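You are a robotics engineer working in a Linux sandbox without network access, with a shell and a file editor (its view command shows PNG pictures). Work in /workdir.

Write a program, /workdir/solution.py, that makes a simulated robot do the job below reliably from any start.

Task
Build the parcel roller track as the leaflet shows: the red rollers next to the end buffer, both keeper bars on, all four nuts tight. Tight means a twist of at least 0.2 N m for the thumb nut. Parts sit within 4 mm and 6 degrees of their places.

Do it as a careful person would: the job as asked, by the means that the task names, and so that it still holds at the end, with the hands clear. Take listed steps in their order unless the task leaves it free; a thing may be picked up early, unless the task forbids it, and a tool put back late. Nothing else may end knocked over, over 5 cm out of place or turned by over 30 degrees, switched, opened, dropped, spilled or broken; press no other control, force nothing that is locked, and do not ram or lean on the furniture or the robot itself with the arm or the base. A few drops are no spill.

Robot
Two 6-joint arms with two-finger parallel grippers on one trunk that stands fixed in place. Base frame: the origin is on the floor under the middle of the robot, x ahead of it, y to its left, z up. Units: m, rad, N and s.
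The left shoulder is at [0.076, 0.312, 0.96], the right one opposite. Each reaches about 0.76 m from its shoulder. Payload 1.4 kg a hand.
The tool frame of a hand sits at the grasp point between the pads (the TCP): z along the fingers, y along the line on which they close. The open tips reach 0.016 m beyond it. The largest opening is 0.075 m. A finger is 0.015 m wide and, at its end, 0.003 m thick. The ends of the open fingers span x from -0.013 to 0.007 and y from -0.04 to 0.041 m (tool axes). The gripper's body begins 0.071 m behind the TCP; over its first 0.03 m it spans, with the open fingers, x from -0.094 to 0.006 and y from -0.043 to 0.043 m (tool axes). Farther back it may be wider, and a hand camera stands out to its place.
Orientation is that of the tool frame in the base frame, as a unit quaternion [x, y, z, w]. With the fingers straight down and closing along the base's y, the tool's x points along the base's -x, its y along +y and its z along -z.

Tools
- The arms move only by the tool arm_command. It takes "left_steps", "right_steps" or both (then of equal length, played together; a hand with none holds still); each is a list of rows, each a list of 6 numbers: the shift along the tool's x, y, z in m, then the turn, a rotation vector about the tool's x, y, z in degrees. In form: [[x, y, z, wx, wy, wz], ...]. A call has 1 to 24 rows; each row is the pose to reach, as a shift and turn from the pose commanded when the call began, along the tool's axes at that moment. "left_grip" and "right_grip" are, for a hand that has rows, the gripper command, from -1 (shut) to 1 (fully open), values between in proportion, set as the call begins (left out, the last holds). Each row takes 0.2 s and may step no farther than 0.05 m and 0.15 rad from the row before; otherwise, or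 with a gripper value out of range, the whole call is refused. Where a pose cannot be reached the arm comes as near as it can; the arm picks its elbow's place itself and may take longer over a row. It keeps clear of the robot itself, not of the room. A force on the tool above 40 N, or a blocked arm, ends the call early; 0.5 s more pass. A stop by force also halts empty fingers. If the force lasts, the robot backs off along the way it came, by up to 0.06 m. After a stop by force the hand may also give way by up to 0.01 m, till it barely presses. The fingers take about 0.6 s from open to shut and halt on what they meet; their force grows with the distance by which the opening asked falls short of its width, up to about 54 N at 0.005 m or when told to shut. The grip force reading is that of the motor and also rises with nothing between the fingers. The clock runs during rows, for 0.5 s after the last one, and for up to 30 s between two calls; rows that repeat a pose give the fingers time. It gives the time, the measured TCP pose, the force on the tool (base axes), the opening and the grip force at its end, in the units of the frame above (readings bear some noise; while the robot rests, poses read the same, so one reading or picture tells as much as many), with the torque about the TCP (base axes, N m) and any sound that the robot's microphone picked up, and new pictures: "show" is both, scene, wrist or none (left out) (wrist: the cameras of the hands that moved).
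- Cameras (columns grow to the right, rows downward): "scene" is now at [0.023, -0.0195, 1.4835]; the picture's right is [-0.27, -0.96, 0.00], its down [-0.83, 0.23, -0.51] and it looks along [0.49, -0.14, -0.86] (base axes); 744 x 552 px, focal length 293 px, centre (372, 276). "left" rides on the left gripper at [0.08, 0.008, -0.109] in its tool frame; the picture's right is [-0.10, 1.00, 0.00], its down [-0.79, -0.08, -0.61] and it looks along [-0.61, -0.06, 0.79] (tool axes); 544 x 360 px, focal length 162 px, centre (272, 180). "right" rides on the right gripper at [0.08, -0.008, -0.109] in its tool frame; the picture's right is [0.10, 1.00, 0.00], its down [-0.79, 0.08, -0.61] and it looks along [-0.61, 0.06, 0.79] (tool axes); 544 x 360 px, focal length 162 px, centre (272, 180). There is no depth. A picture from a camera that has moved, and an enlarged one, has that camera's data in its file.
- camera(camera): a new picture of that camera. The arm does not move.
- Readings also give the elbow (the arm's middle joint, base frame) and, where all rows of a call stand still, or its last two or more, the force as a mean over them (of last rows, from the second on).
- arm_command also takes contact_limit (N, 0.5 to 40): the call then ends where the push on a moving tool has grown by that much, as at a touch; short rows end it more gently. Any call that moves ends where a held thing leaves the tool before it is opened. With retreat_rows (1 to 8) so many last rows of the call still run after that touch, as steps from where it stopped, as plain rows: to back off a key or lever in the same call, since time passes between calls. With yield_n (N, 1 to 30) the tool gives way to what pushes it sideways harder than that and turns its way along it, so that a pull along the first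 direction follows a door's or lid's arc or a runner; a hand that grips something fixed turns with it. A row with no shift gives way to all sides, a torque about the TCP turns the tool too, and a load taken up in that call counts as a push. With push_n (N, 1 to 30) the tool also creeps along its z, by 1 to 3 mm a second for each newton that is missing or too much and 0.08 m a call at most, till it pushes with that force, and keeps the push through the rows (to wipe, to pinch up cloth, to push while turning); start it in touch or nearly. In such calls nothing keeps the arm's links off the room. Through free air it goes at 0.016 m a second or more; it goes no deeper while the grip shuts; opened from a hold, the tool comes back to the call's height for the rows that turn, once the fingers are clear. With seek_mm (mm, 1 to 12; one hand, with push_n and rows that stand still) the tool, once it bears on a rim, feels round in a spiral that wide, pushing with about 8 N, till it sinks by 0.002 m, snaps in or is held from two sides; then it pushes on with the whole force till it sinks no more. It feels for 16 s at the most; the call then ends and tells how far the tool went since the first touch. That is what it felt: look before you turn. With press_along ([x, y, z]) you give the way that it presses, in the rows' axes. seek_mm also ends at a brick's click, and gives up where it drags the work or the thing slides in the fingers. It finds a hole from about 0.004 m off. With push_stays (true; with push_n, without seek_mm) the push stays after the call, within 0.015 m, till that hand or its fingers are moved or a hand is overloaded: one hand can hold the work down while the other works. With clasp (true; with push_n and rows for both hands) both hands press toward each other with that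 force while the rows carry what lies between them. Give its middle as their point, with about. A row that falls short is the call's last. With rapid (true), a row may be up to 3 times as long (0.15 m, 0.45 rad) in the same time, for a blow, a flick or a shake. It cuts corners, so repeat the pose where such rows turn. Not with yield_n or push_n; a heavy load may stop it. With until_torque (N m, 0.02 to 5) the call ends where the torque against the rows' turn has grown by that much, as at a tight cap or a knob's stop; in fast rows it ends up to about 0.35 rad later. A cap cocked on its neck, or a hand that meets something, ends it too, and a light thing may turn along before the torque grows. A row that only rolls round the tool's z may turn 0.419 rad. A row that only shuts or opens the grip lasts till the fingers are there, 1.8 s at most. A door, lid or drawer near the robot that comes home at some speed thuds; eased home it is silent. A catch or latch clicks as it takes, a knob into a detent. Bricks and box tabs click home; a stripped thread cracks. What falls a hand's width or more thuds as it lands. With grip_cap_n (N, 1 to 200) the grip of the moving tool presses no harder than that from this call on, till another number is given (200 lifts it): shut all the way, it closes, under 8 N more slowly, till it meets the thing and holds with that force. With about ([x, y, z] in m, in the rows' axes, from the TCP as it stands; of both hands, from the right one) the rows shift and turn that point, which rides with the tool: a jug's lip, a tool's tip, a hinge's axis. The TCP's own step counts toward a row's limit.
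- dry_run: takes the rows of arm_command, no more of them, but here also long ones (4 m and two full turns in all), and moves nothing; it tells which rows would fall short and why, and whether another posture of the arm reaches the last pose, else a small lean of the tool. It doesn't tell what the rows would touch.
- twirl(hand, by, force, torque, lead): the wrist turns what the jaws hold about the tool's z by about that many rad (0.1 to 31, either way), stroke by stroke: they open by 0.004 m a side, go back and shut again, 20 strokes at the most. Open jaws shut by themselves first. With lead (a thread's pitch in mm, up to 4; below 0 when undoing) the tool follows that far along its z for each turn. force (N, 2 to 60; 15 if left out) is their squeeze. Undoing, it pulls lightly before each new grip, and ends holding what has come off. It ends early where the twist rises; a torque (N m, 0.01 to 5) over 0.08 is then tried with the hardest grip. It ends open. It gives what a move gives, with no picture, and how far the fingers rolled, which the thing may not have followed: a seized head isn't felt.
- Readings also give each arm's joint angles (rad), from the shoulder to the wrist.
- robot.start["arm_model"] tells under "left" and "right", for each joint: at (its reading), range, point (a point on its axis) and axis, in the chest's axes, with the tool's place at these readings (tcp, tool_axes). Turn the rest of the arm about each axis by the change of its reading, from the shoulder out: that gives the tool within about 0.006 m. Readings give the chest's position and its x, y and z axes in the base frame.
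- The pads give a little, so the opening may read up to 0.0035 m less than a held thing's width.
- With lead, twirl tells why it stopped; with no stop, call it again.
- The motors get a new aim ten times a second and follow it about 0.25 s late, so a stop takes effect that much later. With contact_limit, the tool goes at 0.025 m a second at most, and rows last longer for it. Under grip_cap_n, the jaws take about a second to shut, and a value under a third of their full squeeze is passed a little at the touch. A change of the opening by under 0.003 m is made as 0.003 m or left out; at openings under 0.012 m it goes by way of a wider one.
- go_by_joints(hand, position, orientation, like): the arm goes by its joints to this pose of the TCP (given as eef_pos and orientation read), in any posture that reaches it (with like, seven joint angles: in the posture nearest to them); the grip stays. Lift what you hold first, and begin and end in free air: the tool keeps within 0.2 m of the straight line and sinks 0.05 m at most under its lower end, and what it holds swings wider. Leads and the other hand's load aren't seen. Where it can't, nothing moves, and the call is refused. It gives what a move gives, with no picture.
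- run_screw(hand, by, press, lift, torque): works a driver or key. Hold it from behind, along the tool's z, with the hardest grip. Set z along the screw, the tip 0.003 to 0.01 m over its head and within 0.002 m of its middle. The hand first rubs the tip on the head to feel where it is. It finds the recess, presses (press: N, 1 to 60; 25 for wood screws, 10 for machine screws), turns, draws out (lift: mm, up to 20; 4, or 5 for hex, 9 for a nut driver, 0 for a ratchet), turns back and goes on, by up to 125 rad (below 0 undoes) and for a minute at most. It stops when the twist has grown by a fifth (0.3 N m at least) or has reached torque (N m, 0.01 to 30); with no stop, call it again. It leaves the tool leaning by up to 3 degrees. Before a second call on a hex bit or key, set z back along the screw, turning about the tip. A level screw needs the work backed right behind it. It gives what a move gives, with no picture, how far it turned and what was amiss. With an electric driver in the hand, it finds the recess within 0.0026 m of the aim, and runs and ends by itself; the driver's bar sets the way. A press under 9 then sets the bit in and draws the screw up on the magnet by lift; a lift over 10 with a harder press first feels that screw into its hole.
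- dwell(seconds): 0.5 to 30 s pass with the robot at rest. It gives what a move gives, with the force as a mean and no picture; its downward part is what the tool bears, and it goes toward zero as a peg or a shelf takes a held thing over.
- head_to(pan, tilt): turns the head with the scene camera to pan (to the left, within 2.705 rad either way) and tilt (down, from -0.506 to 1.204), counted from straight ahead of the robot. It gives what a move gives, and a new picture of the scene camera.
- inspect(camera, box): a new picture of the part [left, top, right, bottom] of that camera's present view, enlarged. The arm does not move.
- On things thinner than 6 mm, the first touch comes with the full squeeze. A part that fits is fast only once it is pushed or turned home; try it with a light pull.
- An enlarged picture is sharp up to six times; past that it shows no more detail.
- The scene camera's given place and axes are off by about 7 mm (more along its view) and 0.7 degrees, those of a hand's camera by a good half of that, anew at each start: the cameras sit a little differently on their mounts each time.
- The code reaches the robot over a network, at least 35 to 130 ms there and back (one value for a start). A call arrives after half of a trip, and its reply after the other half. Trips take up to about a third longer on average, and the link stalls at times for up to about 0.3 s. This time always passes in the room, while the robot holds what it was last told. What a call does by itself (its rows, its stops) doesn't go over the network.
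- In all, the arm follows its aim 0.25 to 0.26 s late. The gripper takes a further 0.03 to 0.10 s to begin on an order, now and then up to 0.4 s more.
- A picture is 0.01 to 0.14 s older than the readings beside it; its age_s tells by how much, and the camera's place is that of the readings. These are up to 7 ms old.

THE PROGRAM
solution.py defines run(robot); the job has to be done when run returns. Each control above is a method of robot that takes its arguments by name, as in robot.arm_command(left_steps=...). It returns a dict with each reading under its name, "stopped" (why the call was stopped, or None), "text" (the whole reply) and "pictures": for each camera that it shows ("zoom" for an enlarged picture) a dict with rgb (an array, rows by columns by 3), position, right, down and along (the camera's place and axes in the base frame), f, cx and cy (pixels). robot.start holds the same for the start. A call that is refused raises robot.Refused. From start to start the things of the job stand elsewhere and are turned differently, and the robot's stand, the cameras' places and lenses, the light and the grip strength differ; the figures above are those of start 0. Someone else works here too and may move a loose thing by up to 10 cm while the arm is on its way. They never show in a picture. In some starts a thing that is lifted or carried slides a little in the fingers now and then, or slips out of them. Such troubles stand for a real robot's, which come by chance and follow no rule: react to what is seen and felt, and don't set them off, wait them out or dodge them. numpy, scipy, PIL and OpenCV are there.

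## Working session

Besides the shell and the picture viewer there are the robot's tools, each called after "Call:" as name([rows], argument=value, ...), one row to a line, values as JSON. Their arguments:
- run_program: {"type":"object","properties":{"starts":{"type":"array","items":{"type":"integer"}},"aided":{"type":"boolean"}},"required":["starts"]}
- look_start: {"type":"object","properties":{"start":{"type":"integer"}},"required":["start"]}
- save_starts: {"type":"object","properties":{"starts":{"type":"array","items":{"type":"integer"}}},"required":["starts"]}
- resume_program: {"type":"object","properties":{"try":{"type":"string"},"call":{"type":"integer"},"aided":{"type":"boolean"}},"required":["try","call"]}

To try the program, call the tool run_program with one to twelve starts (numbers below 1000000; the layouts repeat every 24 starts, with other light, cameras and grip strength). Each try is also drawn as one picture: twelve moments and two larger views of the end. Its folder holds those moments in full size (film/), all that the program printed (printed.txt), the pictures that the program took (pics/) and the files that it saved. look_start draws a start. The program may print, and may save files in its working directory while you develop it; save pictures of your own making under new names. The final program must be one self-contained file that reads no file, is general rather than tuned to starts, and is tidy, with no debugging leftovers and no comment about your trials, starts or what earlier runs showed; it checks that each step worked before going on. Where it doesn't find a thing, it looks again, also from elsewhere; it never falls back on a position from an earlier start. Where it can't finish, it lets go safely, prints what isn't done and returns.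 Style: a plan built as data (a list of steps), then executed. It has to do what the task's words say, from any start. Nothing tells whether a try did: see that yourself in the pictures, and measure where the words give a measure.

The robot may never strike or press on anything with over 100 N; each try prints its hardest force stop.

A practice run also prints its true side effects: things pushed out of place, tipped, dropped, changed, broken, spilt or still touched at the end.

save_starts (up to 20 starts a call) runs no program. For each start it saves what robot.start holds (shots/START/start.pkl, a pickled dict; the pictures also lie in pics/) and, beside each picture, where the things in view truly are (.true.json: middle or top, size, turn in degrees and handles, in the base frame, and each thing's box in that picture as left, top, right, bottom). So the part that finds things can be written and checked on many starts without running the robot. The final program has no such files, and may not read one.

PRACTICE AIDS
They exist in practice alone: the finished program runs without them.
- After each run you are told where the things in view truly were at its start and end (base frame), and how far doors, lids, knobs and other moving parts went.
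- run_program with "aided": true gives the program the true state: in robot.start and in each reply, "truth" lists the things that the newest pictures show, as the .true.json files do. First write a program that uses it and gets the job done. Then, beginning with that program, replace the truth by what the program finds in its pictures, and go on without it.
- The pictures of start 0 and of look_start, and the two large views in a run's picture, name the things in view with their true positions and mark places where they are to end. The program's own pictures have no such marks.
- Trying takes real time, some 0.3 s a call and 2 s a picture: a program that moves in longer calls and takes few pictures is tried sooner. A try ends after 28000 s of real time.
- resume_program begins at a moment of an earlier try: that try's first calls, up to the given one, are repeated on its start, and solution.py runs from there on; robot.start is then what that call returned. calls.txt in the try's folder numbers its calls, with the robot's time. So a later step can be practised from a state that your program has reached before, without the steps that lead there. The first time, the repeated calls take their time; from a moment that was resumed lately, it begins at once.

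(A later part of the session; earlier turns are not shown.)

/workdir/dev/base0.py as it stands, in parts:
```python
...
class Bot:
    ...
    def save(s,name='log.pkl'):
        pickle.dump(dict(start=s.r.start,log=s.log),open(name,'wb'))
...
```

Call:
run_program(starts=[2], aided=true)

```text
start 2: the program ran to its end; ended at 69 s after 91 calls; force stops 0; side effects: none; picture: runs/004_start2/film.png
truly, at the start (base frame, m): steel roller middle [0.58, 0.366, 0.765], turned -120.0 degrees; steel roller middle [0.558, 0.327, 0.765], turned -120.0 degrees; steel roller middle [0.513, 0.249, 0.765], turned -120.0 degrees; steel roller middle [0.467, -0.366, 0.765], turned -60.0 degrees; steel roller middle [0.512, -0.444, 0.765], turned -60.0 degrees; steel roller middle [0.534, -0.483, 0.765], turned -60.0 degrees; brake roller middle [0.535, 0.288, 0.765], turned -120.0 degrees; brake roller middle [0.49, -0.405, 0.765], turned -60.0 degrees; keeper bar middle [0.367, -0.047, 0.748], turned -89.0 degrees; keeper bar middle [0.417, -0.056, 0.748], turned -91.0 degrees; end buffer middle [0.674, -0.075, 0.765], turned -170.0 degrees; thumb nut middle [0.363, 0.191, 0.749], turned 156.0 degrees; thumb nut middle [0.362, 0.27, 0.749], turned 88.0 degrees; thumb nut middle [0.348, -0.295, 0.749], turned 71.0 degrees; thumb nut middle [0.35, -0.393, 0.749], turned -159.0 degrees; track frame middle [0.535, -0.062, 0.777], turned -90.0 degrees
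truly, at the end (base frame, m): steel roller middle [0.58, 0.366, 0.765], turned -120.0 degrees; steel roller middle [0.558, 0.327, 0.765], turned -120.0 degrees; steel roller middle [0.513, 0.249, 0.765], turned -120.0 degrees; steel roller middle [0.467, -0.366, 0.765], turned -60.0 degrees; steel roller middle [0.512, -0.444, 0.765], turned -60.0 degrees; steel roller middle [0.534, -0.483, 0.765], turned -60.0 degrees; brake roller middle [0.535, 0.288, 0.765], turned -120.0 degrees; brake roller middle [0.49, -0.405, 0.765], turned -60.0 degrees; keeper bar middle [0.367, -0.047, 0.748], turned -89.0 degrees; keeper bar middle [0.417, -0.056, 0.748], turned -91.0 degrees; end buffer middle [0.674, -0.075, 0.765], turned -170.0 degrees; thumb nut middle [0.363, 0.191, 0.749], turned 156.0 degrees; thumb nut middle [0.362, 0.27, 0.749], turned 88.0 degrees; thumb nut middle [0.348, -0.295, 0.749], turned 71.0 degrees; thumb nut middle [0.35, -0.393, 0.749], turned -159.0 degrees; roller rest middle [0.5, -0.424, 0.754], turned -60.0 degrees
 -2.6] err_deg=[-0.    0.23 -0.11] F=[-1.5, -0.1, 0.3] T=[0.01, -0.01, 0.02] open=0.0748 ff=0.1 q=[-0.14   0.396  1.648  1.101  1.573 -0.138] stop=None
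61.7 ax2 10 right p=[ 0.379  -0.3514  0.9077] err_mm=[-1.  -1.4 -2.3] err_deg=[-0.    0.23 -0.11] F=[0.0, 0.6, -1.0] T=[-0.02, 0.0, 0.0] open=0.0748 ff=0.0 q=[-0.141  0.394  1.639  1.11   1.573 -0.138] stop=None
62.5 ax2 9 right p=[ 0.3794 -0.3508  0.9076] err_mm=[-0.6 -0.8 -1.4] err_deg=[-0.    0.23 -0.11] F=[0.7, -0.5, -0.5] T=[0.02, -0.03, 0.02] open=0.0748 ff=0.0 q=[-0.138  0.394  1.639  1.11   1.573 -0.136] stop=None
63.3 ax2 8 right p=[ 0.3795 -0.3508  0.9075] err_mm=[-0.5 -0.8 -0.5] err_deg=[-0.    0.11 -0.11] F=[0.6, -0.1, 1.0] T=[0.03, 0.01, 0.03] open=0.0748 ff=0.1 q=[-0.138  0.394  1.639  1.11   1.573 -0.136] stop=None
64.0 ax2 7 right p=[ 0.3795 -0.3508  0.9072] err_mm=[-0.5 -0.8  0.2] err_deg=[-0.    0.23 -0.11] F=[-1.3, -0.4, 0.7] T=[0.0, -0.01, -0.01] open=0.0748 ff=0.1 q=[-0.138  0.396  1.641  1.108  1.573 -0.136] stop=None
64.8 ax2 6 right p=[ 0.3789 -0.3505  0.9061] err_mm=[-1.1 -0.5  0.1] err_deg=[-0.    0.23 -0.11] F=[1.1, 0.4, 0.2] T=[-0.01, 0.01, 0.01] open=0.0748 ff=0.0 q=[-0.138  0.394  1.646  1.103  1.573 -0.138] stop=None
65.5 ax2 4 right p=[ 0.3796 -0.3508  0.9052] err_mm=[-0.4 -0.8  1.2] err_deg=[-0.11  0.   -0.11] F=[-0.5, -0.5, 0.9] T=[0.02, 0.03, 0.02] open=0.0748 ff=0.0 q=[-0.138  0.396  1.649  1.098  1.573 -0.138] stop=None
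66.3 ax2 2 right p=[ 0.3795 -0.3506  0.9036] err_mm=[-0.5 -0.6  1.6] err_deg=[-0.11  0.   -0.11] F=[-3.5, -0.2, -0.4] T=[-0.03, -0.03, 0.04] open=0.0748 ff=0.0 q=[-0.138  0.396  1.655  1.091  1.573 -0.136] stop=None
67.1 ax2 0 right p=[ 0.3807 -0.3507  0.9027] err_mm=[ 0.7 -0.7  2.7] err_deg=[-0.11 -0.34 -0.11] F=[0.6, -1.1, 0.7] T=[0.0, 0.07, 0.01] open=0.0748 ff=0.1 q=[-0.138  0.396  1.656  1.082  1.573 -0.136] stop=None
67.8 ax2 -2 right p=[ 0.38   -0.3514  0.9006] err_mm=[ 0.  -1.4  2.6] err_deg=[-0.11 -0.34 -0.23] F=[0.6, -0.9, 1.4] T=[-0.02, 0.05, 0.0] open=0.0748 ff=0.1 q=[-0.14   0.396  1.665  1.075  1.573 -0.138] stop=None
68.7 ax2 -4 right p=[ 0.3803 -0.3509  0.8982] err_mm=[ 0.3 -0.9  2.2] err_deg=[-0.11 -0.34 -0.11] F=[-0.4, -0.3, 0.1] T=[0.03, 0.03, -0.03] open=0.0748 ff=0.1 q=[-0.14   0.4    1.669  1.066  1.573 -0.138] stop=None
69.4 ax2 0 right p=[ 0.3797 -0.3507  0.8998] err_mm=[-0.3 -0.7 -0.2] err_deg=[-0.11 -0.11 -0.11] F=[-1.0, -0.9, 0.3] T=[-0.04, -0.03, -0.07] open=0.0748 ff=0.1 q=[-0.138  0.4    1.665  1.077  1.573 -0.136] stop=None
```

```bash
cd /workdir; ls runs/004_start2; cut -c1-230 runs/004_start2/printed.txt | sed 's/open=.*q=/q=/' | head -75
```

```text
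calls.txt
film
film.png
log.pkl
pics
printed.txt
solution.py
3.0 aside right p=[ 0.2467 -0.4492  0.9702] err_mm=[-3.3  0.8  0.2] err_deg=[-0.    0.11 -0.11] F=[0.8, 0.7, 0.8] T=[-0.01, 0.06, -0.09] q=[-0.574  0.012  1.852  1.279  1.573 -0.572] stop=None
time: 3.0
left_eef_pos: [0.2354, 0.4945, 0.9708]
left_orientation: [0.0, 1.0, 0.008, -0.006]
left_force: [0.9, 0.1, -0.9]
left_torque: [0.0, 0.0, 0.0]
left_opening: 0.075
left_finger_force: 0.0
left_joint angles: [-0.714, 0.079, 0.0, 1.782, 1.279, 1.59, -0.714]
left_elbow: [0.0911, 0.3269, 1.2229]
right_eef_pos: [0.2467, -0.4492, 0.9702]
right_orientation: [0.001, 1.0, 0.0, -0.001]
right_force: [0.8, 0.7, 0.8]
right_torque: [-0.01, 0.06, -0.09]
right_opening: 0.075
right_finger_force: 0.0
right_joint angles: [-0.574, 0.012, 0.0, 1.852, 1.279, 1.573, -0.572]
right_elbow: [0.0798, -0.3129, 1.2241]
right joints allow a turn about the tool's z of: [2.793, -1.396]
chest position: [-0.0, -0.0001, 0.96]
chest axes: [[1.0, 0.0, 0.0], [0.0, 1.0, 0.0], [0.0, 0.0, 1.0]]
head pan, tilt: [-0.105, 1.068]
6.7 view right p=[ 0.4715 -0.1999  0.8612] err_mm=[-1.8  0.9  1.4] err_deg=[ 0.46 -0.11 -0.23] F=[-7.1, -1.4, -0.8] T=[0.02, -0.02, 0.03] q=[0.215 0.834 1.121 1.183 1.564 0.215] stop=None
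7.5 view right p=[ 0.4712 -0.2002  0.86  ] err_mm=[-0.6  0.7  1.4] err_deg=[ 0.34 -0.23  0.  ] F=[-1.2, 0.3, 0.5] T=[0.04, -0.02, 0.0] q=[0.216 0.838 1.117 1.185 1.573 0.213] stop=None
8.9 view right p=[ 0.5512 -0.2016  0.8538] err_mm=[ 0.6 -0.9 -4.8] err_deg=[-0.05  0.42 -0.32] F=[-1.9, -0.2, -0.4] T=[0.02, 0.02, -0.04] q=[0.211 0.747 1.314 0.667 1.665 0.195] stop=None
9.8 view right p=[ 0.5496 -0.1995  0.861 ] err_mm=[ 0.2 -0.4 -3.8] err_deg=[-0.1   0.35 -0.1 ] F=[6.4, 1.2, -0.5] T=[0.0, 0.11, 0.04] q=[0.215 0.721 1.333 0.658 1.66  0.192] stop=None
12.5 view right p=[ 0.4988 -0.2565  0.8658] err_mm=[-1.   3.1  2. ] err_deg=[ 0.24 -0.24  0.16] F=[2.6, 0.7, -0.1] T=[0.06, -0.06, -0.05] q=[ 0.173  0.833  1.103  1.197  1.567 -0.876] stop=None
13.4 view right p=[ 0.4993 -0.261   0.8603] err_mm=[-1.7  2.1  2.3] err_deg=[0.32 0.07 0.06] F=[-6.9, -1.2, -1.5] T=[0.06, -0.02, -0.01] q=[ 0.164  0.853  1.087  1.204  1.567 -0.881] stop=None
16.2 view right p=[ 0.4522 -0.1053  0.8558] err_mm=[ 0.5 -3.2 -1.9] err_deg=[-0.04  0.41  0.08] F=[-1.5, -1.1, -0.2] T=[-0.03, 0.09, 0.03] q=[0.511 0.464 1.787 0.431 1.82  0.45 ] stop=None
17.1 view right p=[ 0.45   -0.1013  0.8583] err_mm=[ 0.5 -4.5 -3.6] err_deg=[-0.09  0.76 -0.17] F=[4.2, 3.1, -0.6] T=[-0.1, 0.03, 0.01] q=[0.524 0.461 1.782 0.44  1.826 0.468] stop=None
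20.1 view right p=[ 0.4614 -0.4069  0.8357] err_mm=[ 1.9 -1.4  2.1] err_deg=[-0.31 -0.24  0.14] F=[-6.6, 1.7, 0.2] T=[0.02, -0.09, 0.02] q=[-0.241  0.637  1.546  0.794  1.473 -0.588] stop=None
20.9 view right p=[ 0.4595 -0.4101  0.8289] err_mm=[ 1.4 -1.5  1. ] err_deg=[-0.19 -0.24 -0.07] F=[-5.1, 1.0, 0.7] T=[0.06, -0.02, 0.03] q=[-0.25   0.661  1.534  0.803  1.473 -0.588] stop=None
22.6 up right p=[ 0.3803 -0.3524  0.899 ] err_mm=[ 0.3 -2.4 -1. ] err_deg=[ 0.    0.23 -0.11] F=[-1.6, -0.1, -0.6] T=[0.04, -0.06, 0.03] q=[-0.143  0.408  1.656  1.082  1.571 -0.141] stop=None
24.4 grip right p=[ 0.3804 -0.3523  0.899 ] err_mm=[ 0.4 -2.3 -1. ] err_deg=[ 0.23  0.11 -0.11] F=[0.2, 0.2, -0.3] T=[0.02, 0.0, 0.02] q=[-0.143  0.408  1.656  1.08   1.569 -0.141] stop=None
26.2 grip right p=[ 0.3802 -0.3524  0.899 ] err_mm=[ 0.2 -2.4 -1. ] err_deg=[ 0.23  0.23 -0.23] F=[-0.3, 0.1, 0.0] T=[0.05, -0.01, -0.01] q=[-0.145  0.408  1.656  1.082  1.569 -0.141] stop=None
28.0 grip right p=[ 0.3802 -0.3524  0.899 ] err_mm=[ 0.2 -2.4 -1. ] err_deg=[ 0.23  0.23 -0.23] F=[0.4, 0.0, -1.0] T=[-0.01, -0.04, -0.02] q=[-0.145  0.408  1.656  1.082  1.569 -0.141] stop=None
30.2 grip right p=[ 0.38   -0.3529  0.8994] err_mm=[ 0.  -2.9 -0.6] err_deg=[-0.    0.11 -0.11] F=[0.1, 0.9, 0.1] T=[-0.02, 0.02, -0.02] q=[-0.143  0.405  1.66   1.079  1.573 -0.141] stop=None
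31.1 ax0 1 right p=[ 0.38   -0.352   0.8992] err_mm=[-1.  -2.  -0.8] err_deg=[-0.    0.11 -0.11] F=[-0.1, -1.0, -0.5] T=[0.02, 0.02, 0.01] q=[-0.141  0.405  1.66   1.079  1.573 -0.14 ] stop=None
31.8 ax0 2 right p=[ 0.3809 -0.3522  0.8999] err_mm=[-1.1 -2.2 -0.1] err_deg=[-0.11  0.   -0.11] F=[-1.6, -0.4, -1.0] T=[0.02, -0.03, 0.01] q=[-0.141  0.405  1.656  1.08   1.573 -0.14 ] stop=None
32.6 ax0 3 right p=[ 0.3812 -0.3522  0.9002] err_mm=[-1.8 -2.2  0.2] err_deg=[-0.11 -0.11 -0.11] F=[-1.2, -0.2, -0.1] T=[0.01, -0.03, 0.02] q=[-0.141  0.405  1.655  1.08   1.573 -0.14 ] stop=None
33.4 ax0 4 right p=[ 0.3835 -0.3525  0.9016] err_mm=[-0.5 -2.5  1.6] err_deg=[-0.11 -0.46 -0.11] F=[-0.8, 0.3, -0.9] T=[0.02, -0.02, 0.06] q=[-0.141  0.407  1.646  1.082  1.573 -0.14 ] stop=None
34.1 ax0 6 right p=[ 0.3846 -0.3521  0.9012] err_mm=[-1.4 -2.1  1.2] err_deg=[-0.11 -0.34 -0.11] F=[-4.5, 0.4, -0.8] T=[0.01, -0.04, 0.0] q=[-0.14   0.412  1.639  1.084  1.573 -0.138] stop=None
34.9 ax0 8 right p=[ 0.3872 -0.3523  0.9017] err_mm=[-0.8 -2.3  1.7] err_deg=[-0.11 -0.46 -0.11] F=[-1.4, -0.1, 0.2] T=[-0.01, 0.0, 0.02] q=[-0.14   0.419  1.627  1.087  1.573 -0.14 ] stop=None
35.6 ax0 10 right p=[ 0.3898 -0.3515  0.9008] err_mm=[-0.2 -1.5  0.8] err_deg=[-0.11 -0.46 -0.11] F=[-1.9, 0.9, -0.7] T=[-0.02, -0.05, -0.01] q=[-0.136  0.431  1.614  1.091  1.573 -0.136] stop=None
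36.4 ax0 9 right p=[ 0.3898 -0.3516  0.9008] err_mm=[ 0.8 -1.6  0.8] err_deg=[-0.11 -0.46 -0.11] F=[-0.1, -0.2, 0.1] T=[0.01, -0.02, 0.01] q=[-0.136  0.431  1.614  1.089  1.573 -0.136] stop=None
37.2 ax0 8 right p=[ 0.3895 -0.3515  0.9006] err_mm=[ 1.5 -1.5  0.6] err_deg=[-0.11 -0.46 -0.11] F=[0.8, -0.3, 0.4] T=[-0.02, 0.01, 0.02] q=[-0.136  0.431  1.616  1.089  1.573 -0.136] stop=None
38.0 ax0 7 right p=[ 0.3891 -0.3513  0.9004] err_mm=[ 2.1 -1.3  0.4] err_deg=[-0.11 -0.34 -0.11] F=[1.0, 0.4, 0.8] T=[0.02, -0.04, 0.05] q=[-0.136  0.429  1.618  1.089  1.573 -0.136] stop=None
38.7 ax0 6 right p=[ 0.3864 -0.3511  0.8985] err_mm=[ 0.4 -1.1 -1.5] err_deg=[-0.    0.23 -0.11] F=[1.3, 0.0, -1.0] T=[0.01, 0.03, 0.04] q=[-0.136  0.429  1.627  1.089  1.573 -0.136] stop=None
39.5 ax0 4 right p=[ 0.3831 -0.3505  0.8997] err_mm=[-0.9 -0.5 -0.3] err_deg=[-0.    0.34 -0.11] F=[1.6, -0.8, 0.1] T=[-0.02, 0.04, 0.01] q=[-0.136  0.417  1.641  1.087  1.573 -0.136] stop=None
40.2 ax0 2 right p=[ 0.3799 -0.3509  0.8981] err_mm=[-2.1 -0.9 -1.9] err_deg=[-0.    0.34 -0.23] F=[1.9, 0.0, -0.7] T=[0.01, 0.03, -0.05] q=[-0.138  0.408  1.658  1.08   1.573 -0.136] stop=None
41.0 ax0 0 right p=[ 0.3786 -0.3508  0.899 ] err_mm=[-1.4 -0.8 -1. ] err_deg=[-0.    0.34 -0.23] F=[1.5, -0.5, -0.3] T=[0.04, 0.03, 0.03] q=[-0.14   0.401  1.665  1.08   1.573 -0.136] stop=None
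41.8 ax0 -2 right p=[ 0.3771 -0.3512  0.8984] err_mm=[-0.9 -1.2 -1.6] err_deg=[-0.    0.46 -0.11] F=[0.9, 0.3, 0.2] T=[0.04, 0.02, -0.02] q=[-0.141  0.398  1.672  1.077  1.573 -0.138] stop=None
42.5 ax0 -4 right p=[ 0.3751 -0.351   0.8989] err_mm=[-0.9 -1.  -1.1] err_deg=[-0.    0.46 -0.11] F=[1.3, -0.1, 0.4] T=[0.02, 0.02, -0.01] q=[-0.141  0.391  1.682  1.075  1.573 -0.14 ] stop=None
43.3 ax0 0 right p=[ 0.379  -0.3511  0.9008] err_mm=[-1.  -1.1  0.8] err_deg=[-0.11 -0.23 -0.  ] F=[-1.2, 0.1, -1.0] T=[-0.03, 0.0, 0.01] q=[-0.14   0.394  1.667  1.077  1.573 -0.138] stop=None
44.1 ax1 1 right p=[ 0.3792 -0.3503  0.901 ] err_mm=[-0.8 -1.3  1. ] err_deg=[-0.11 -0.23  0.11] F=[3.1, -0.8, 1.2] T=[-0.02, 0.05, 0.0] q=[-0.136  0.393  1.669  1.075  1.573 -0.138] stop=None
44.8 ax1 2 right p=[ 0.3793 -0.3498  0.9005] err_mm=[-0.7 -1.8  0.5] err_deg=[-0.11 -0.23 -0.  ] F=[-0.7, -0.3, -0.3] T=[0.01, 0.02, 0.02] q=[-0.136  0.396  1.667  1.077  1.573 -0.134] stop=None
45.6 ax1 3 right p=[ 0.3799 -0.3488  0.9011] err_mm=[-0.1 -1.8  1.1] err_deg=[-0.11 -0.23 -0.  ] F=[-1.4, -0.8, -0.3] T=[0.02, -0.01, 0.03] q=[-0.133  0.396  1.665  1.077  1.573 -0.133] stop=None
46.4 ax1 4 right p=[ 0.3801 -0.3473  0.901 ] err_mm=[ 0.1 -1.3  1. ] err_deg=[-0.11 -0.23 -0.  ] F=[-0.9, -0.5, 0.2] T=[0.0, 0.01, 0.02] q=[-0.129  0.396  1.665  1.077  1.573 -0.129] stop=None
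47.1 ax1 6 right p=[ 0.3804 -0.3458  0.901 ] err_mm=[ 0.4 -1.8  1. ] err_deg=[-0.11 -0.23 -0.  ] F=[-0.8, 0.0, -0.6] T=[-0.02, -0.03, -0.01] q=[-0.124  0.396  1.665  1.077  1.573 -0.124] stop=None
47.9 ax1 8 right p=[ 0.3807 -0.3436  0.9009] err_mm=[ 0.7 -1.6  0.9] err_deg=[-0.11 -0.23 -0.  ] F=[-0.7, -1.0, -0.5] T=[-0.02, 0.0, 0.01] q=[-0.119  0.396  1.665  1.077  1.571 -0.119] stop=None
48.7 ax1 10 right p=[ 0.3809 -0.3412  0.9009] err_mm=[ 0.9 -1.2  0.9] err_deg=[-0.11 -0.23 -0.  ] F=[-0.6, -0.3, 0.4] T=[-0.03, 0.0, 0.0] q=[-0.112  0.396  1.663  1.077  1.571 -0.112] stop=None
49.5 ax1 9 right p=[ 0.3807 -0.3432  0.901 ] err_mm=[ 0.7 -2.2  1. ] err_deg=[-0.11 -0.23 -0.23] F=[-1.2, 0.8, -0.9] T=[0.0, -0.02, 0.0] q=[-0.117  0.396  1.665  1.077  1.571 -0.113] stop=None
50.2 ax1 8 right p=[ 0.3808 -0.3418  0.9011] err_mm=[0.8 0.2 1.1] err_deg=[-0.11 -0.34 -0.11] F=[0.1, -1.0, 0.9] T=[-0.02, -0.01, 0.01] q=[-0.113  0.396  1.665  1.077  1.571 -0.112] stop=None
51.0 ax1 7 right p=[ 0.3807 -0.3426  0.901 ] err_mm=[0.7 0.4 1. ] err_deg=[-0.11 -0.34 -0.11] F=[-0.5, -0.4, 0.7] T=[0.01, 0.02, 0.0] q=[-0.115  0.396  1.665  1.077  1.571 -0.113] stop=None
51.7 ax1 6 right p=[ 0.3806 -0.343   0.901 ] err_mm=[0.6 1.  1. ] err_deg=[-0.11 -0.34 -0.11] F=[-0.8, 0.9, 0.6] T=[0.01, -0.04, -0.03] q=[-0.117  0.394  1.665  1.077  1.571 -0.115] stop=None
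52.5 ax1 4 right p=[ 0.3804 -0.3453  0.9011] err_mm=[0.4 0.7 1.1] err_deg=[-0.11 -0.34 -0.11] F=[1.6, 0.3, -0.7] T=[-0.02, 0.04, -0.06] q=[-0.124  0.394  1.665  1.077  1.573 -0.122] stop=None
53.3 ax1 2 right p=[ 0.3805 -0.3468  0.9011] err_mm=[0.5 1.2 1.1] err_deg=[-0.11 -0.34 -0.11] F=[-0.9, 0.2, -0.3] T=[0.0, 0.0, 0.0] q=[-0.127  0.396  1.665  1.077  1.573 -0.126] stop=None
54.0 ax1 0 right p=[ 0.3798 -0.3494  0.9012] err_mm=[-0.2  0.6  1.2] err_deg=[-0.11 -0.34 -0.11] F=[-0.6, -0.1, 0.0] T=[-0.02, 0.01, -0.04] q=[-0.134  0.396  1.665  1.077  1.573 -0.133] stop=None
54.8 ax1 -2 right p=[ 0.3797 -0.3511  0.9012] err_mm=[-0.3  0.9  1.2] err_deg=[-0.11 -0.34 -0.11] F=[-2.2, 1.0, -1.7] T=[-0.02, -0.03, -0.03] q=[-0.14   0.394  1.665  1.079  1.573 -0.138] stop=None
55.6 ax1 -4 right p=[ 0.3793 -0.3532  0.9009] err_mm=[-0.7  0.8  0.9] err_deg=[-0.11 -0.34 -0.11] F=[-0.8, 0.9, 0.2] T=[0.0, 0.01, -0.03] q=[-0.145  0.394  1.665  1.077  1.573 -0.143] stop=None
56.4 ax1 0 right p=[ 0.3796 -0.3514  0.901 ] err_mm=[-0.4 -1.4  1. ] err_deg=[-0.11 -0.23 -0.11] F=[-1.3, 0.0, 0.0] T=[-0.01, -0.02, 0.04] q=[-0.14   0.394  1.665  1.077  1.573 -0.138] stop=None
57.1 ax2 1 right p=[ 0.3796 -0.3515  0.9009] err_mm=[-0.4 -1.5 -0.1] err_deg=[-0.11 -0.23 -0.11] F=[-1.0, 0.7, -0.6] T=[-0.02, -0.02, 0.01] q=[-0.14   0.394  1.665  1.077  1.573 -0.138] stop=None
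57.9 ax2 2 right p=[ 0.3794 -0.3516  0.9016] err_mm=[-0.6 -1.6 -0.4] err_deg=[-0.11 -0.23 -0.11] F=[0.3, -0.6, -1.2] T=[0.02, -0.06, 0.03] q=[-0.141  0.394  1.663  1.08   1.573 -0.138] stop=None
58.6 ax2 3 right p=[ 0.3793 -0.3514  0.902 ] err_mm=[-0.7 -1.4 -1. ] err_deg=[-0.11 -0.11 -0.11] F=[0.0, -0.2, 0.1] T=[-0.02, -0.02, 0.0] q=[-0.14   0.394  1.662  1.084  1.573 -0.138] stop=None
59.4 ax2 4 right p=[ 0.3799 -0.3512  0.9039] err_mm=[-0.1 -1.2 -0.1] err_deg=[-0.11 -0.11 -0.11] F=[-0.2, -0.2, -1.2] T=[-0.03, -0.07, 0.03] q=[-0.14   0.394  1.653  1.091  1.573 -0.138] stop=None
```

```bash
cd /workdir/dev; cat > mont.py <<'EOF'
import sys,glob,os
from PIL import Image, ImageDraw
def montage(ims,cols,out,labels=None,scale=1):
    ims=[i if isinstance(i,Image.Image) else Image.fromarray(i) for i in ims]
    ims=[i.resize((int(i.width*scale),int(i.height*scale)),Image.LANCZOS) for i in ims] if scale!=1 else ims
    W=max(i.width for i in ims);H=max(i.height for i in ims); rows=(len(ims)+cols-1)//cols
    M=Image.new('RGB',(W*cols,H*rows)); d=ImageDraw.Draw(M)
    for k,i in enumerate(ims):
        M.paste(i,((k%cols)*W,(k//cols)*H))
        if labels: d.text(((k%cols)*W+3,(k//cols)*H+3),str(labels[k]),fill=(255,0,255))
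    M.save(out)
if __name__=='__main__':
    run,cols=sys.argv[1],int(sys.argv[2]); scale=float(os.environ.get('S',1))
    run=glob.glob(f'/workdir/runs/{int(run):03d}_*')[0]
    fs=[f for n in sys.argv[3:] for f in sorted(glob.glob(f'{run}/pics/{int(n):03d}_*.png'))]
    montage([Image.open(f).convert('RGB') for f in fs],cols,'/tmp/m.png',[os.path.basename(f) for f in fs],scale)
EOF
ls ../runs/004_start2/pics | grep png | tr '\n' ' '; python3 mont.py 4 2 4 5 6 7; cp /tmp/m.png /tmp/m1.png;  python3 mont.py 4 3 14 15 18 19 22 23 26 27 30 31
```

```text
000_left.png 000_right.png 000_scene.png 002_scene.png 003_zoom.png 004_zoom.png 005_zoom.png 006_zoom.png 007_zoom.png 008_zoom.png 009_zoom.png 010_zoom.png 011_zoom.png 014_right.png 015_zoom.png 019_right.png 020_zoom.png 023_right.png 024_zoom.png 028_right.png 029_zoom.png 032_right.png 033_zoom.png 037_zoom.png 039_zoom.png 042_zoom.png 044_zoom.png 
```

View /tmp/m1.png

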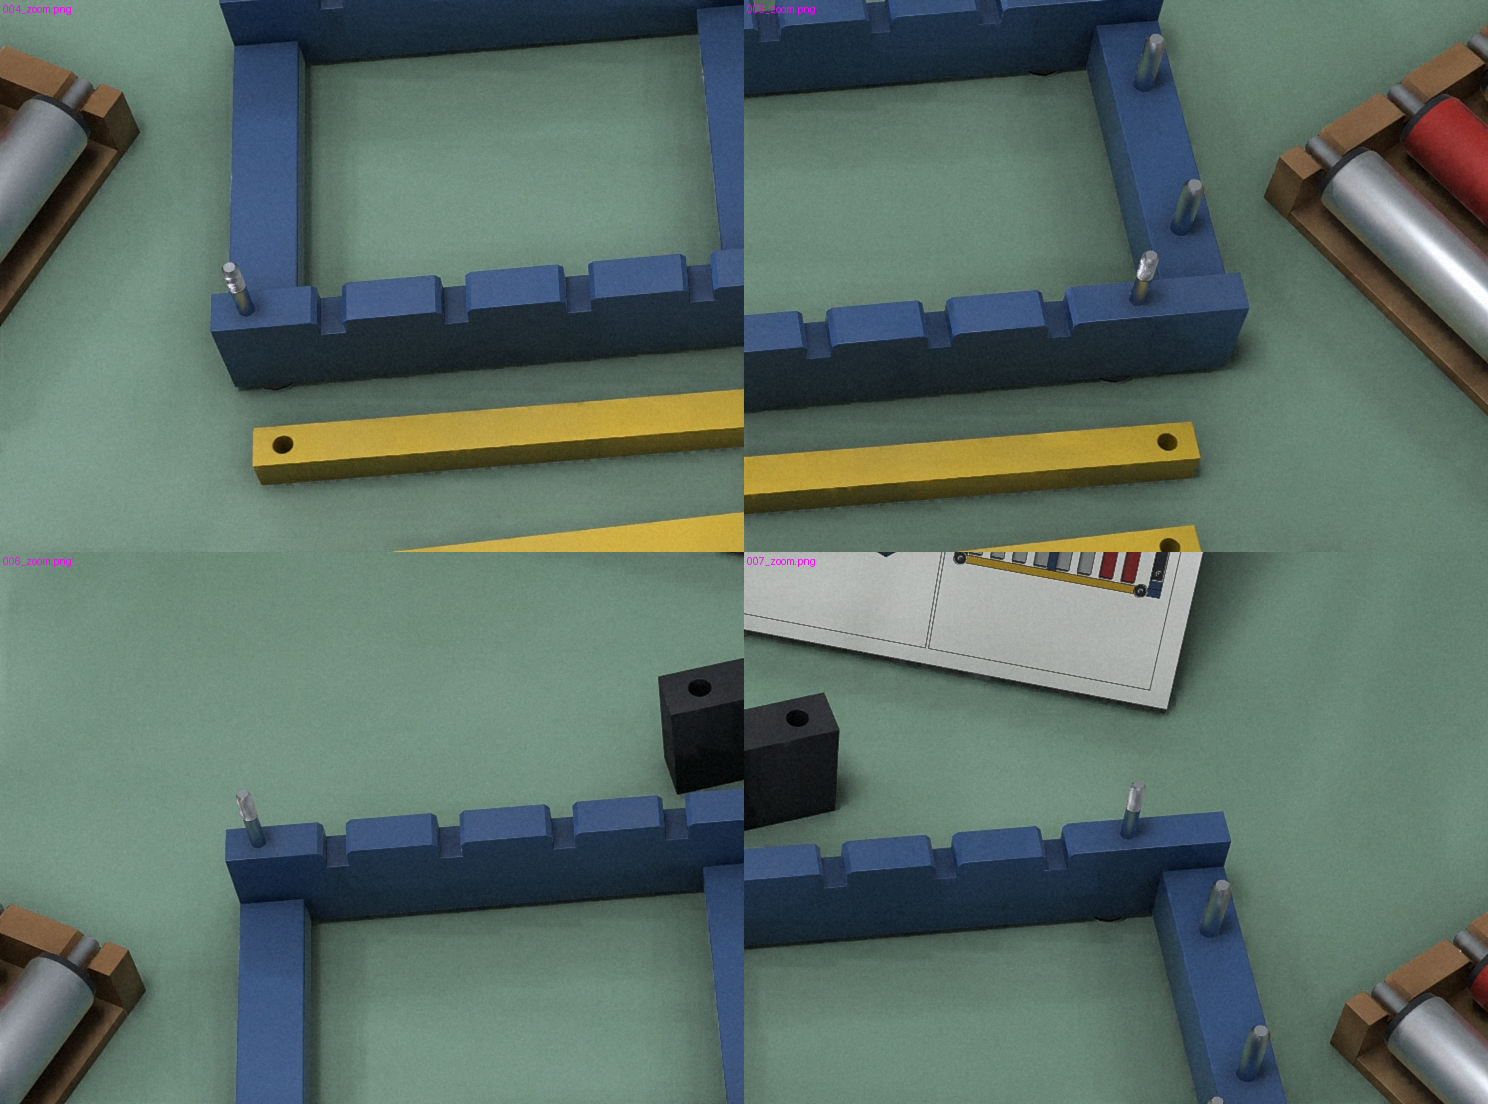

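```bash
cd /workdir/dev; python3 mont.py 4 3 14 15 19 20 23 24 28 29 32 33 37 39 42 44
```

```text
(no output)
```

View /tmp/m.png

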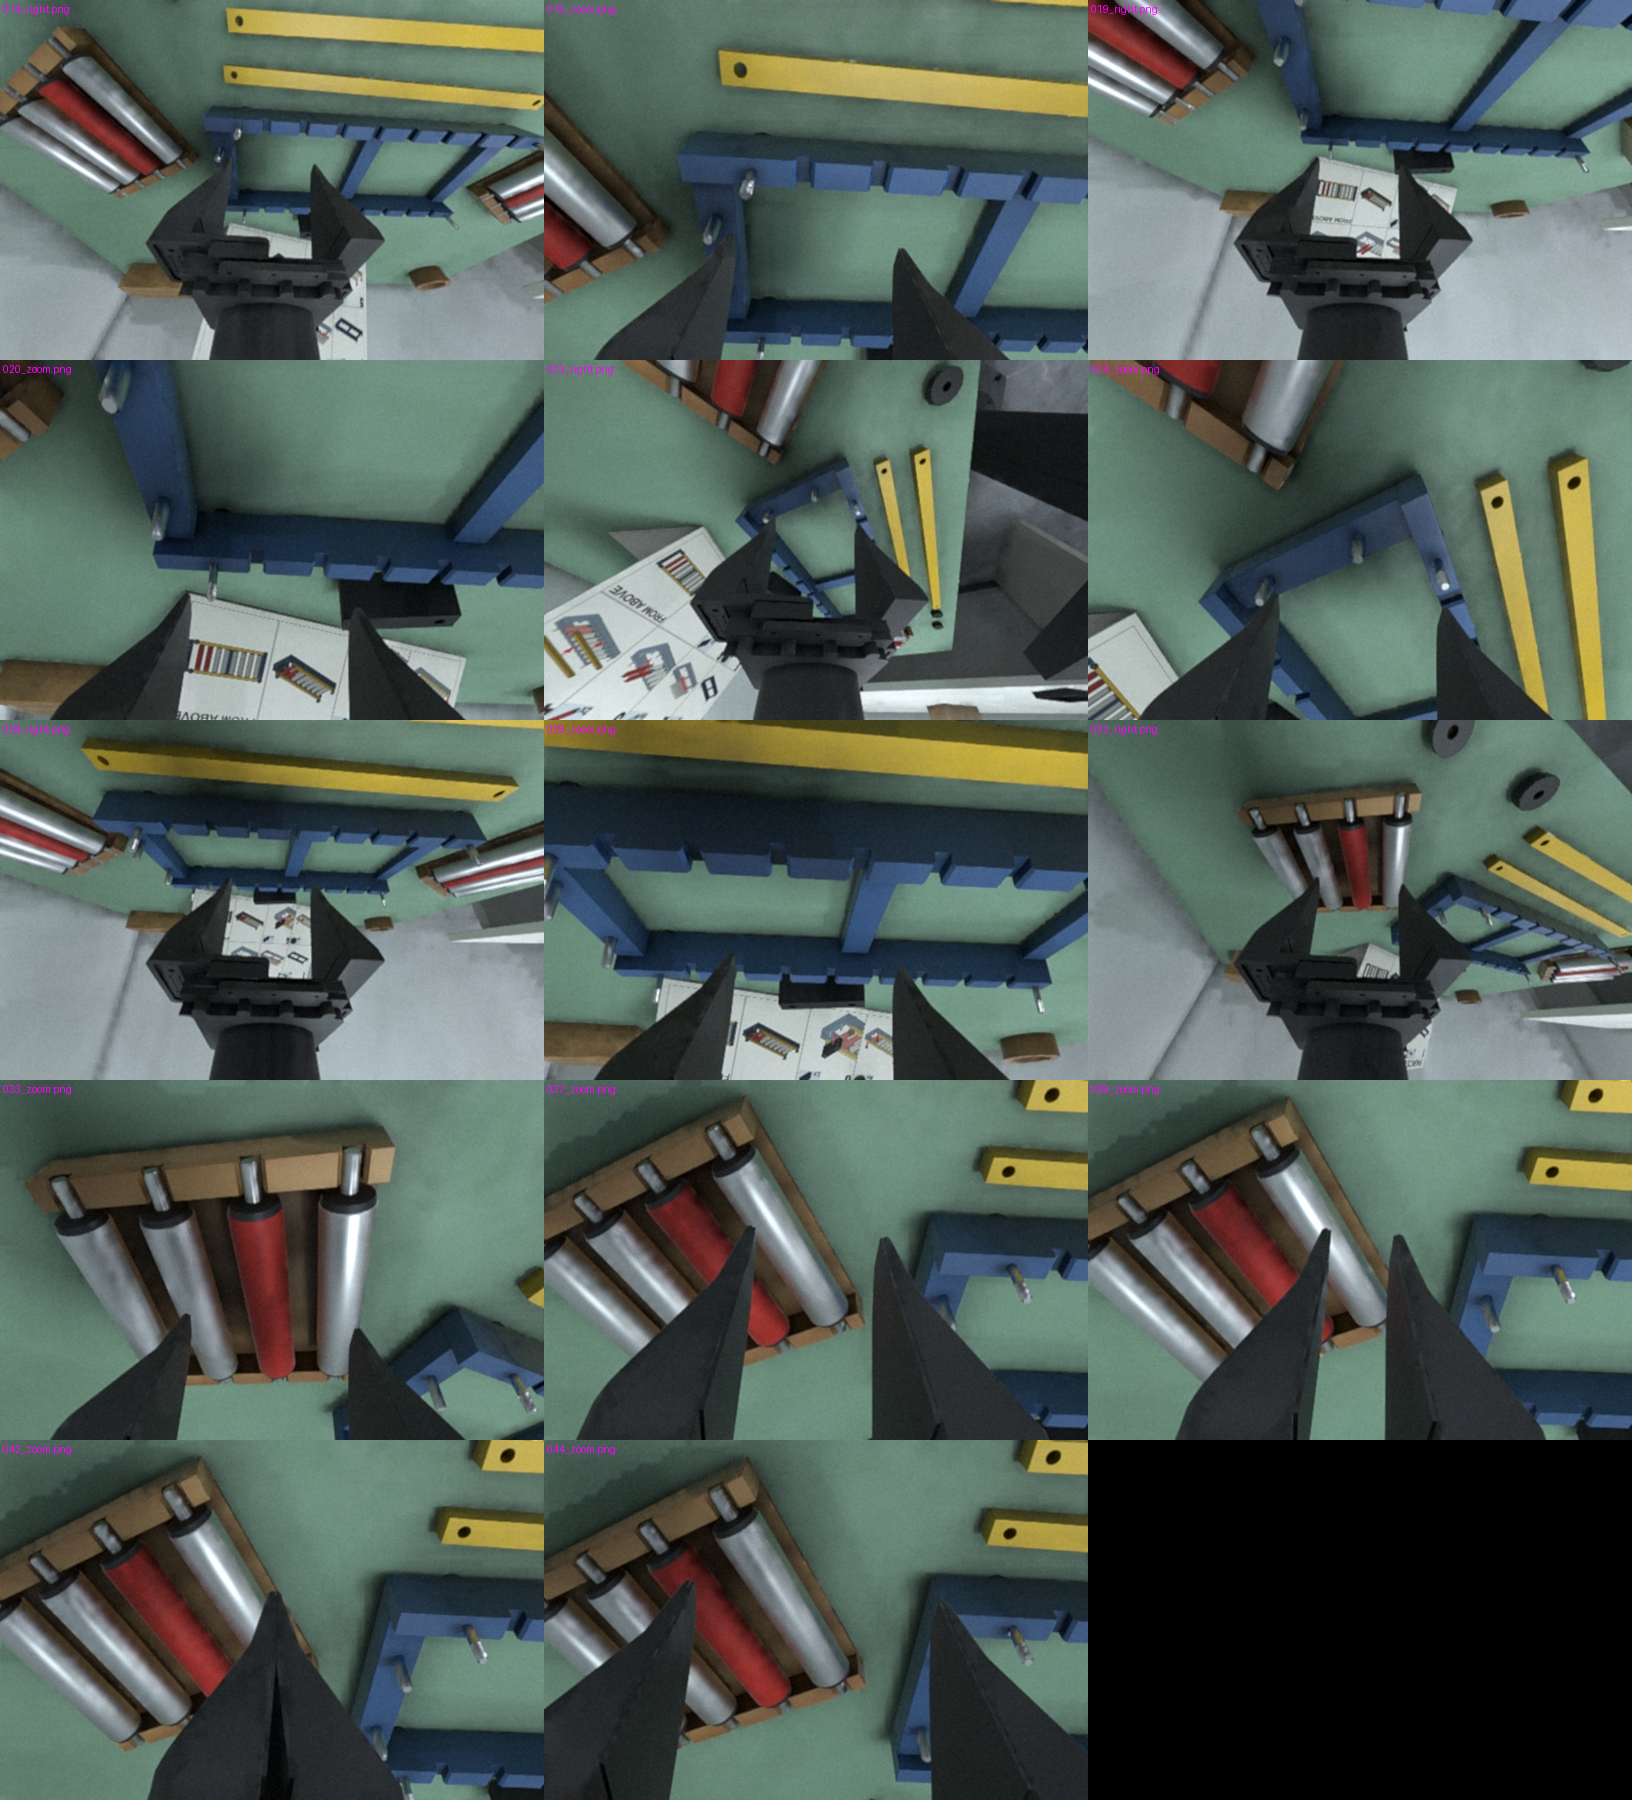

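```bash
cd /workdir/dev; cat > col.py <<'EOF'
import pickle,numpy as np,json,cv2
from base0 import proj
np.set_printoptions(precision=2,suppress=True,linewidth=170)
def table_col(im):
    x=im.reshape(-1,3).astype(float)+1
    m=(x[:,1]>1.1*x[:,0])&(x[:,1]>1.06*x[:,2])&(x[:,1]>60)
    return np.median(x[m],0),m.mean()
H=np.zeros((400,400,3))
for s in range(12):
    d=pickle.load(open(f'../shots/{s}/start.pkl','rb'))
    for cam in ['scene','left','right']:
        im=d['pictures'][cam]['rgb']; t,fr=table_col(im)
        g=im.astype(float).mean(2); noise=np.median(np.abs(g-cv2.GaussianBlur(g,(0,0),1.5)))*1.48
        print(s,cam,t,round(fr,2),np.log(t/t[1]),'noise',round(noise,1),end=' | ')
        x=cv2.GaussianBlur(im.astype(np.float32),(0,0),0.8).reshape(-1,3)+4
        l=np.log(x/(t+4)); a=l[:,0]-l[:,1]; b=l[:,2]-l[:,1]
        i=np.clip(((b+1.6)*130).astype(int),0,399); j=np.clip(((a+0.8)*130).astype(int),0,399)
        np.add.at(H,(i,j),np.c_[np.ones(len(i)),np.zeros(len(i)),np.zeros(len(i))])
        if s==0 and cam=='scene': C=np.zeros((400,400,3))
        np.add.at(C,(i,j),x)
    print()
n=H[...,:1]; col=C/np.maximum(n,1); col=col/np.maximum(col.max(2,keepdims=True),1)*np.clip(np.log1p(n)/6,0,1)*255
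col=cv2.resize(col.astype(np.uint8),(800,800),interpolation=cv2.INTER_NEAREST)
for v in np.arange(-1.5,2.3,0.5):
    cv2.line(col,(int((v+0.8)*260),0),(int((v+0.8)*260),799),(90,90,90)); cv2.putText(col,f'{v:.1f}',(int((v+0.8)*260),12),0,0.4,(255,255,255))
    cv2.line(col,(0,int((v+1.6)*260)),(799,int((v+1.6)*260)),(90,90,90)); cv2.putText(col,f'{v:.1f}',(0,int((v+1.6)*260)),0,0.4,(255,255,255))
cv2.imwrite('/tmp/m.png',col[...,::-1])
EOF
python3 col.py
```

```text
0 scene [128. 153. 124.] 0.12 [-0.18  0.   -0.21] noise 1.8 | 0 left [140. 173. 146.] 0.12 [-0.21  0.   -0.17] noise 1.8 | 0 right [126. 158. 128.] 0.15 [-0.23  0.   -0.21] noise 1.2 | 
1 scene [105. 126. 105.] 0.16 [-0.18  0.   -0.18] noise 1.6 | 1 left [113. 139. 120.] 0.11 [-0.21  0.   -0.15] noise 1.7 | 1 right [ 99. 117.  97.] 0.14 [-0.17  0.   -0.19] noise 1.5 | 
2 scene [112. 140. 124.] 0.15 [-0.22  0.   -0.12] noise 2.6 | 2 left [115. 144. 124.] 0.11 [-0.22  0.   -0.15] noise 2.3 | 2 right [107. 140. 123.] 0.22 [-0.27  0.   -0.13] noise 2.2 | 
3 scene [108. 136. 121.] 0.15 [-0.23  0.   -0.12] noise 2.0 | 3 left [117. 146. 129.] 0.11 [-0.22  0.   -0.12] noise 1.1 | 3 right [103. 130. 113.] 0.13 [-0.23  0.   -0.14] noise 1.1 | 
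4 scene [ 95. 120. 104.] 0.1 [-0.23  0.   -0.14] noise 2.2 | 4 left [ 94. 119. 103.] 0.19 [-0.24  0.   -0.14] noise 1.6 | 4 right [ 81. 103.  90.] 0.14 [-0.24  0.   -0.13] noise 1.8 | 
5 scene [ 90. 117. 106.] 0.13 [-0.26  0.   -0.1 ] noise 1.9 | 5 left [ 92. 115. 103.] 0.21 [-0.22  0.   -0.11] noise 1.4 | 5 right [100. 133. 123.] 0.1 [-0.29  0.   -0.08] noise 2.6 | 
6 scene [100. 128. 113.] 0.1 [-0.25  0.   -0.12] noise 1.7 | 6 left [109. 143. 127.] 0.18 [-0.27  0.   -0.12] noise 2.1 | 6 right [ 98. 126. 113.] 0.15 [-0.25  0.   -0.11] noise 1.9 | 
7 scene [106. 131. 114.] 0.14 [-0.21  0.   -0.14] noise 2.0 | 7 left [119. 148. 134.] 0.1 [-0.22  0.   -0.1 ] noise 0.9 | 7 right [104. 131. 114.] 0.13 [-0.23  0.   -0.14] noise 1.2 | 
8 scene [111. 143. 127.] 0.11 [-0.25  0.   -0.12] noise 2.3 | 8 left [111. 141. 125.] 0.17 [-0.24  0.   -0.12] noise 1.6 | 8 right [ 88. 113. 101.] 0.12 [-0.25  0.   -0.11] noise 1.5 | 
9 scene [ 91. 116. 102.] 0.14 [-0.24  0.   -0.13] noise 1.2 | 9 left [ 96. 126. 115.] 0.1 [-0.27  0.   -0.09] noise 1.1 | 9 right [ 91. 117. 107.] 0.12 [-0.25  0.   -0.09] noise 2.5 | 
10 scene [100. 131. 117.] 0.12 [-0.27  0.   -0.11] noise 0.8 | 10 left [114. 141. 123.] 0.11 [-0.21  0.   -0.14] noise 1.6 | 10 right [ 91. 120. 107.] 0.15 [-0.28  0.   -0.11] noise 0.9 | 
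11 scene [103. 129. 112.] 0.14 [-0.23  0.   -0.14] noise 0.9 | 11 left [ 96. 122. 106.] 0.14 [-0.24  0.   -0.14] noise 1.2 | 11 right [100. 125. 111.] 0.11 [-0.22  0.   -0.12] noise 1.3 | 
```

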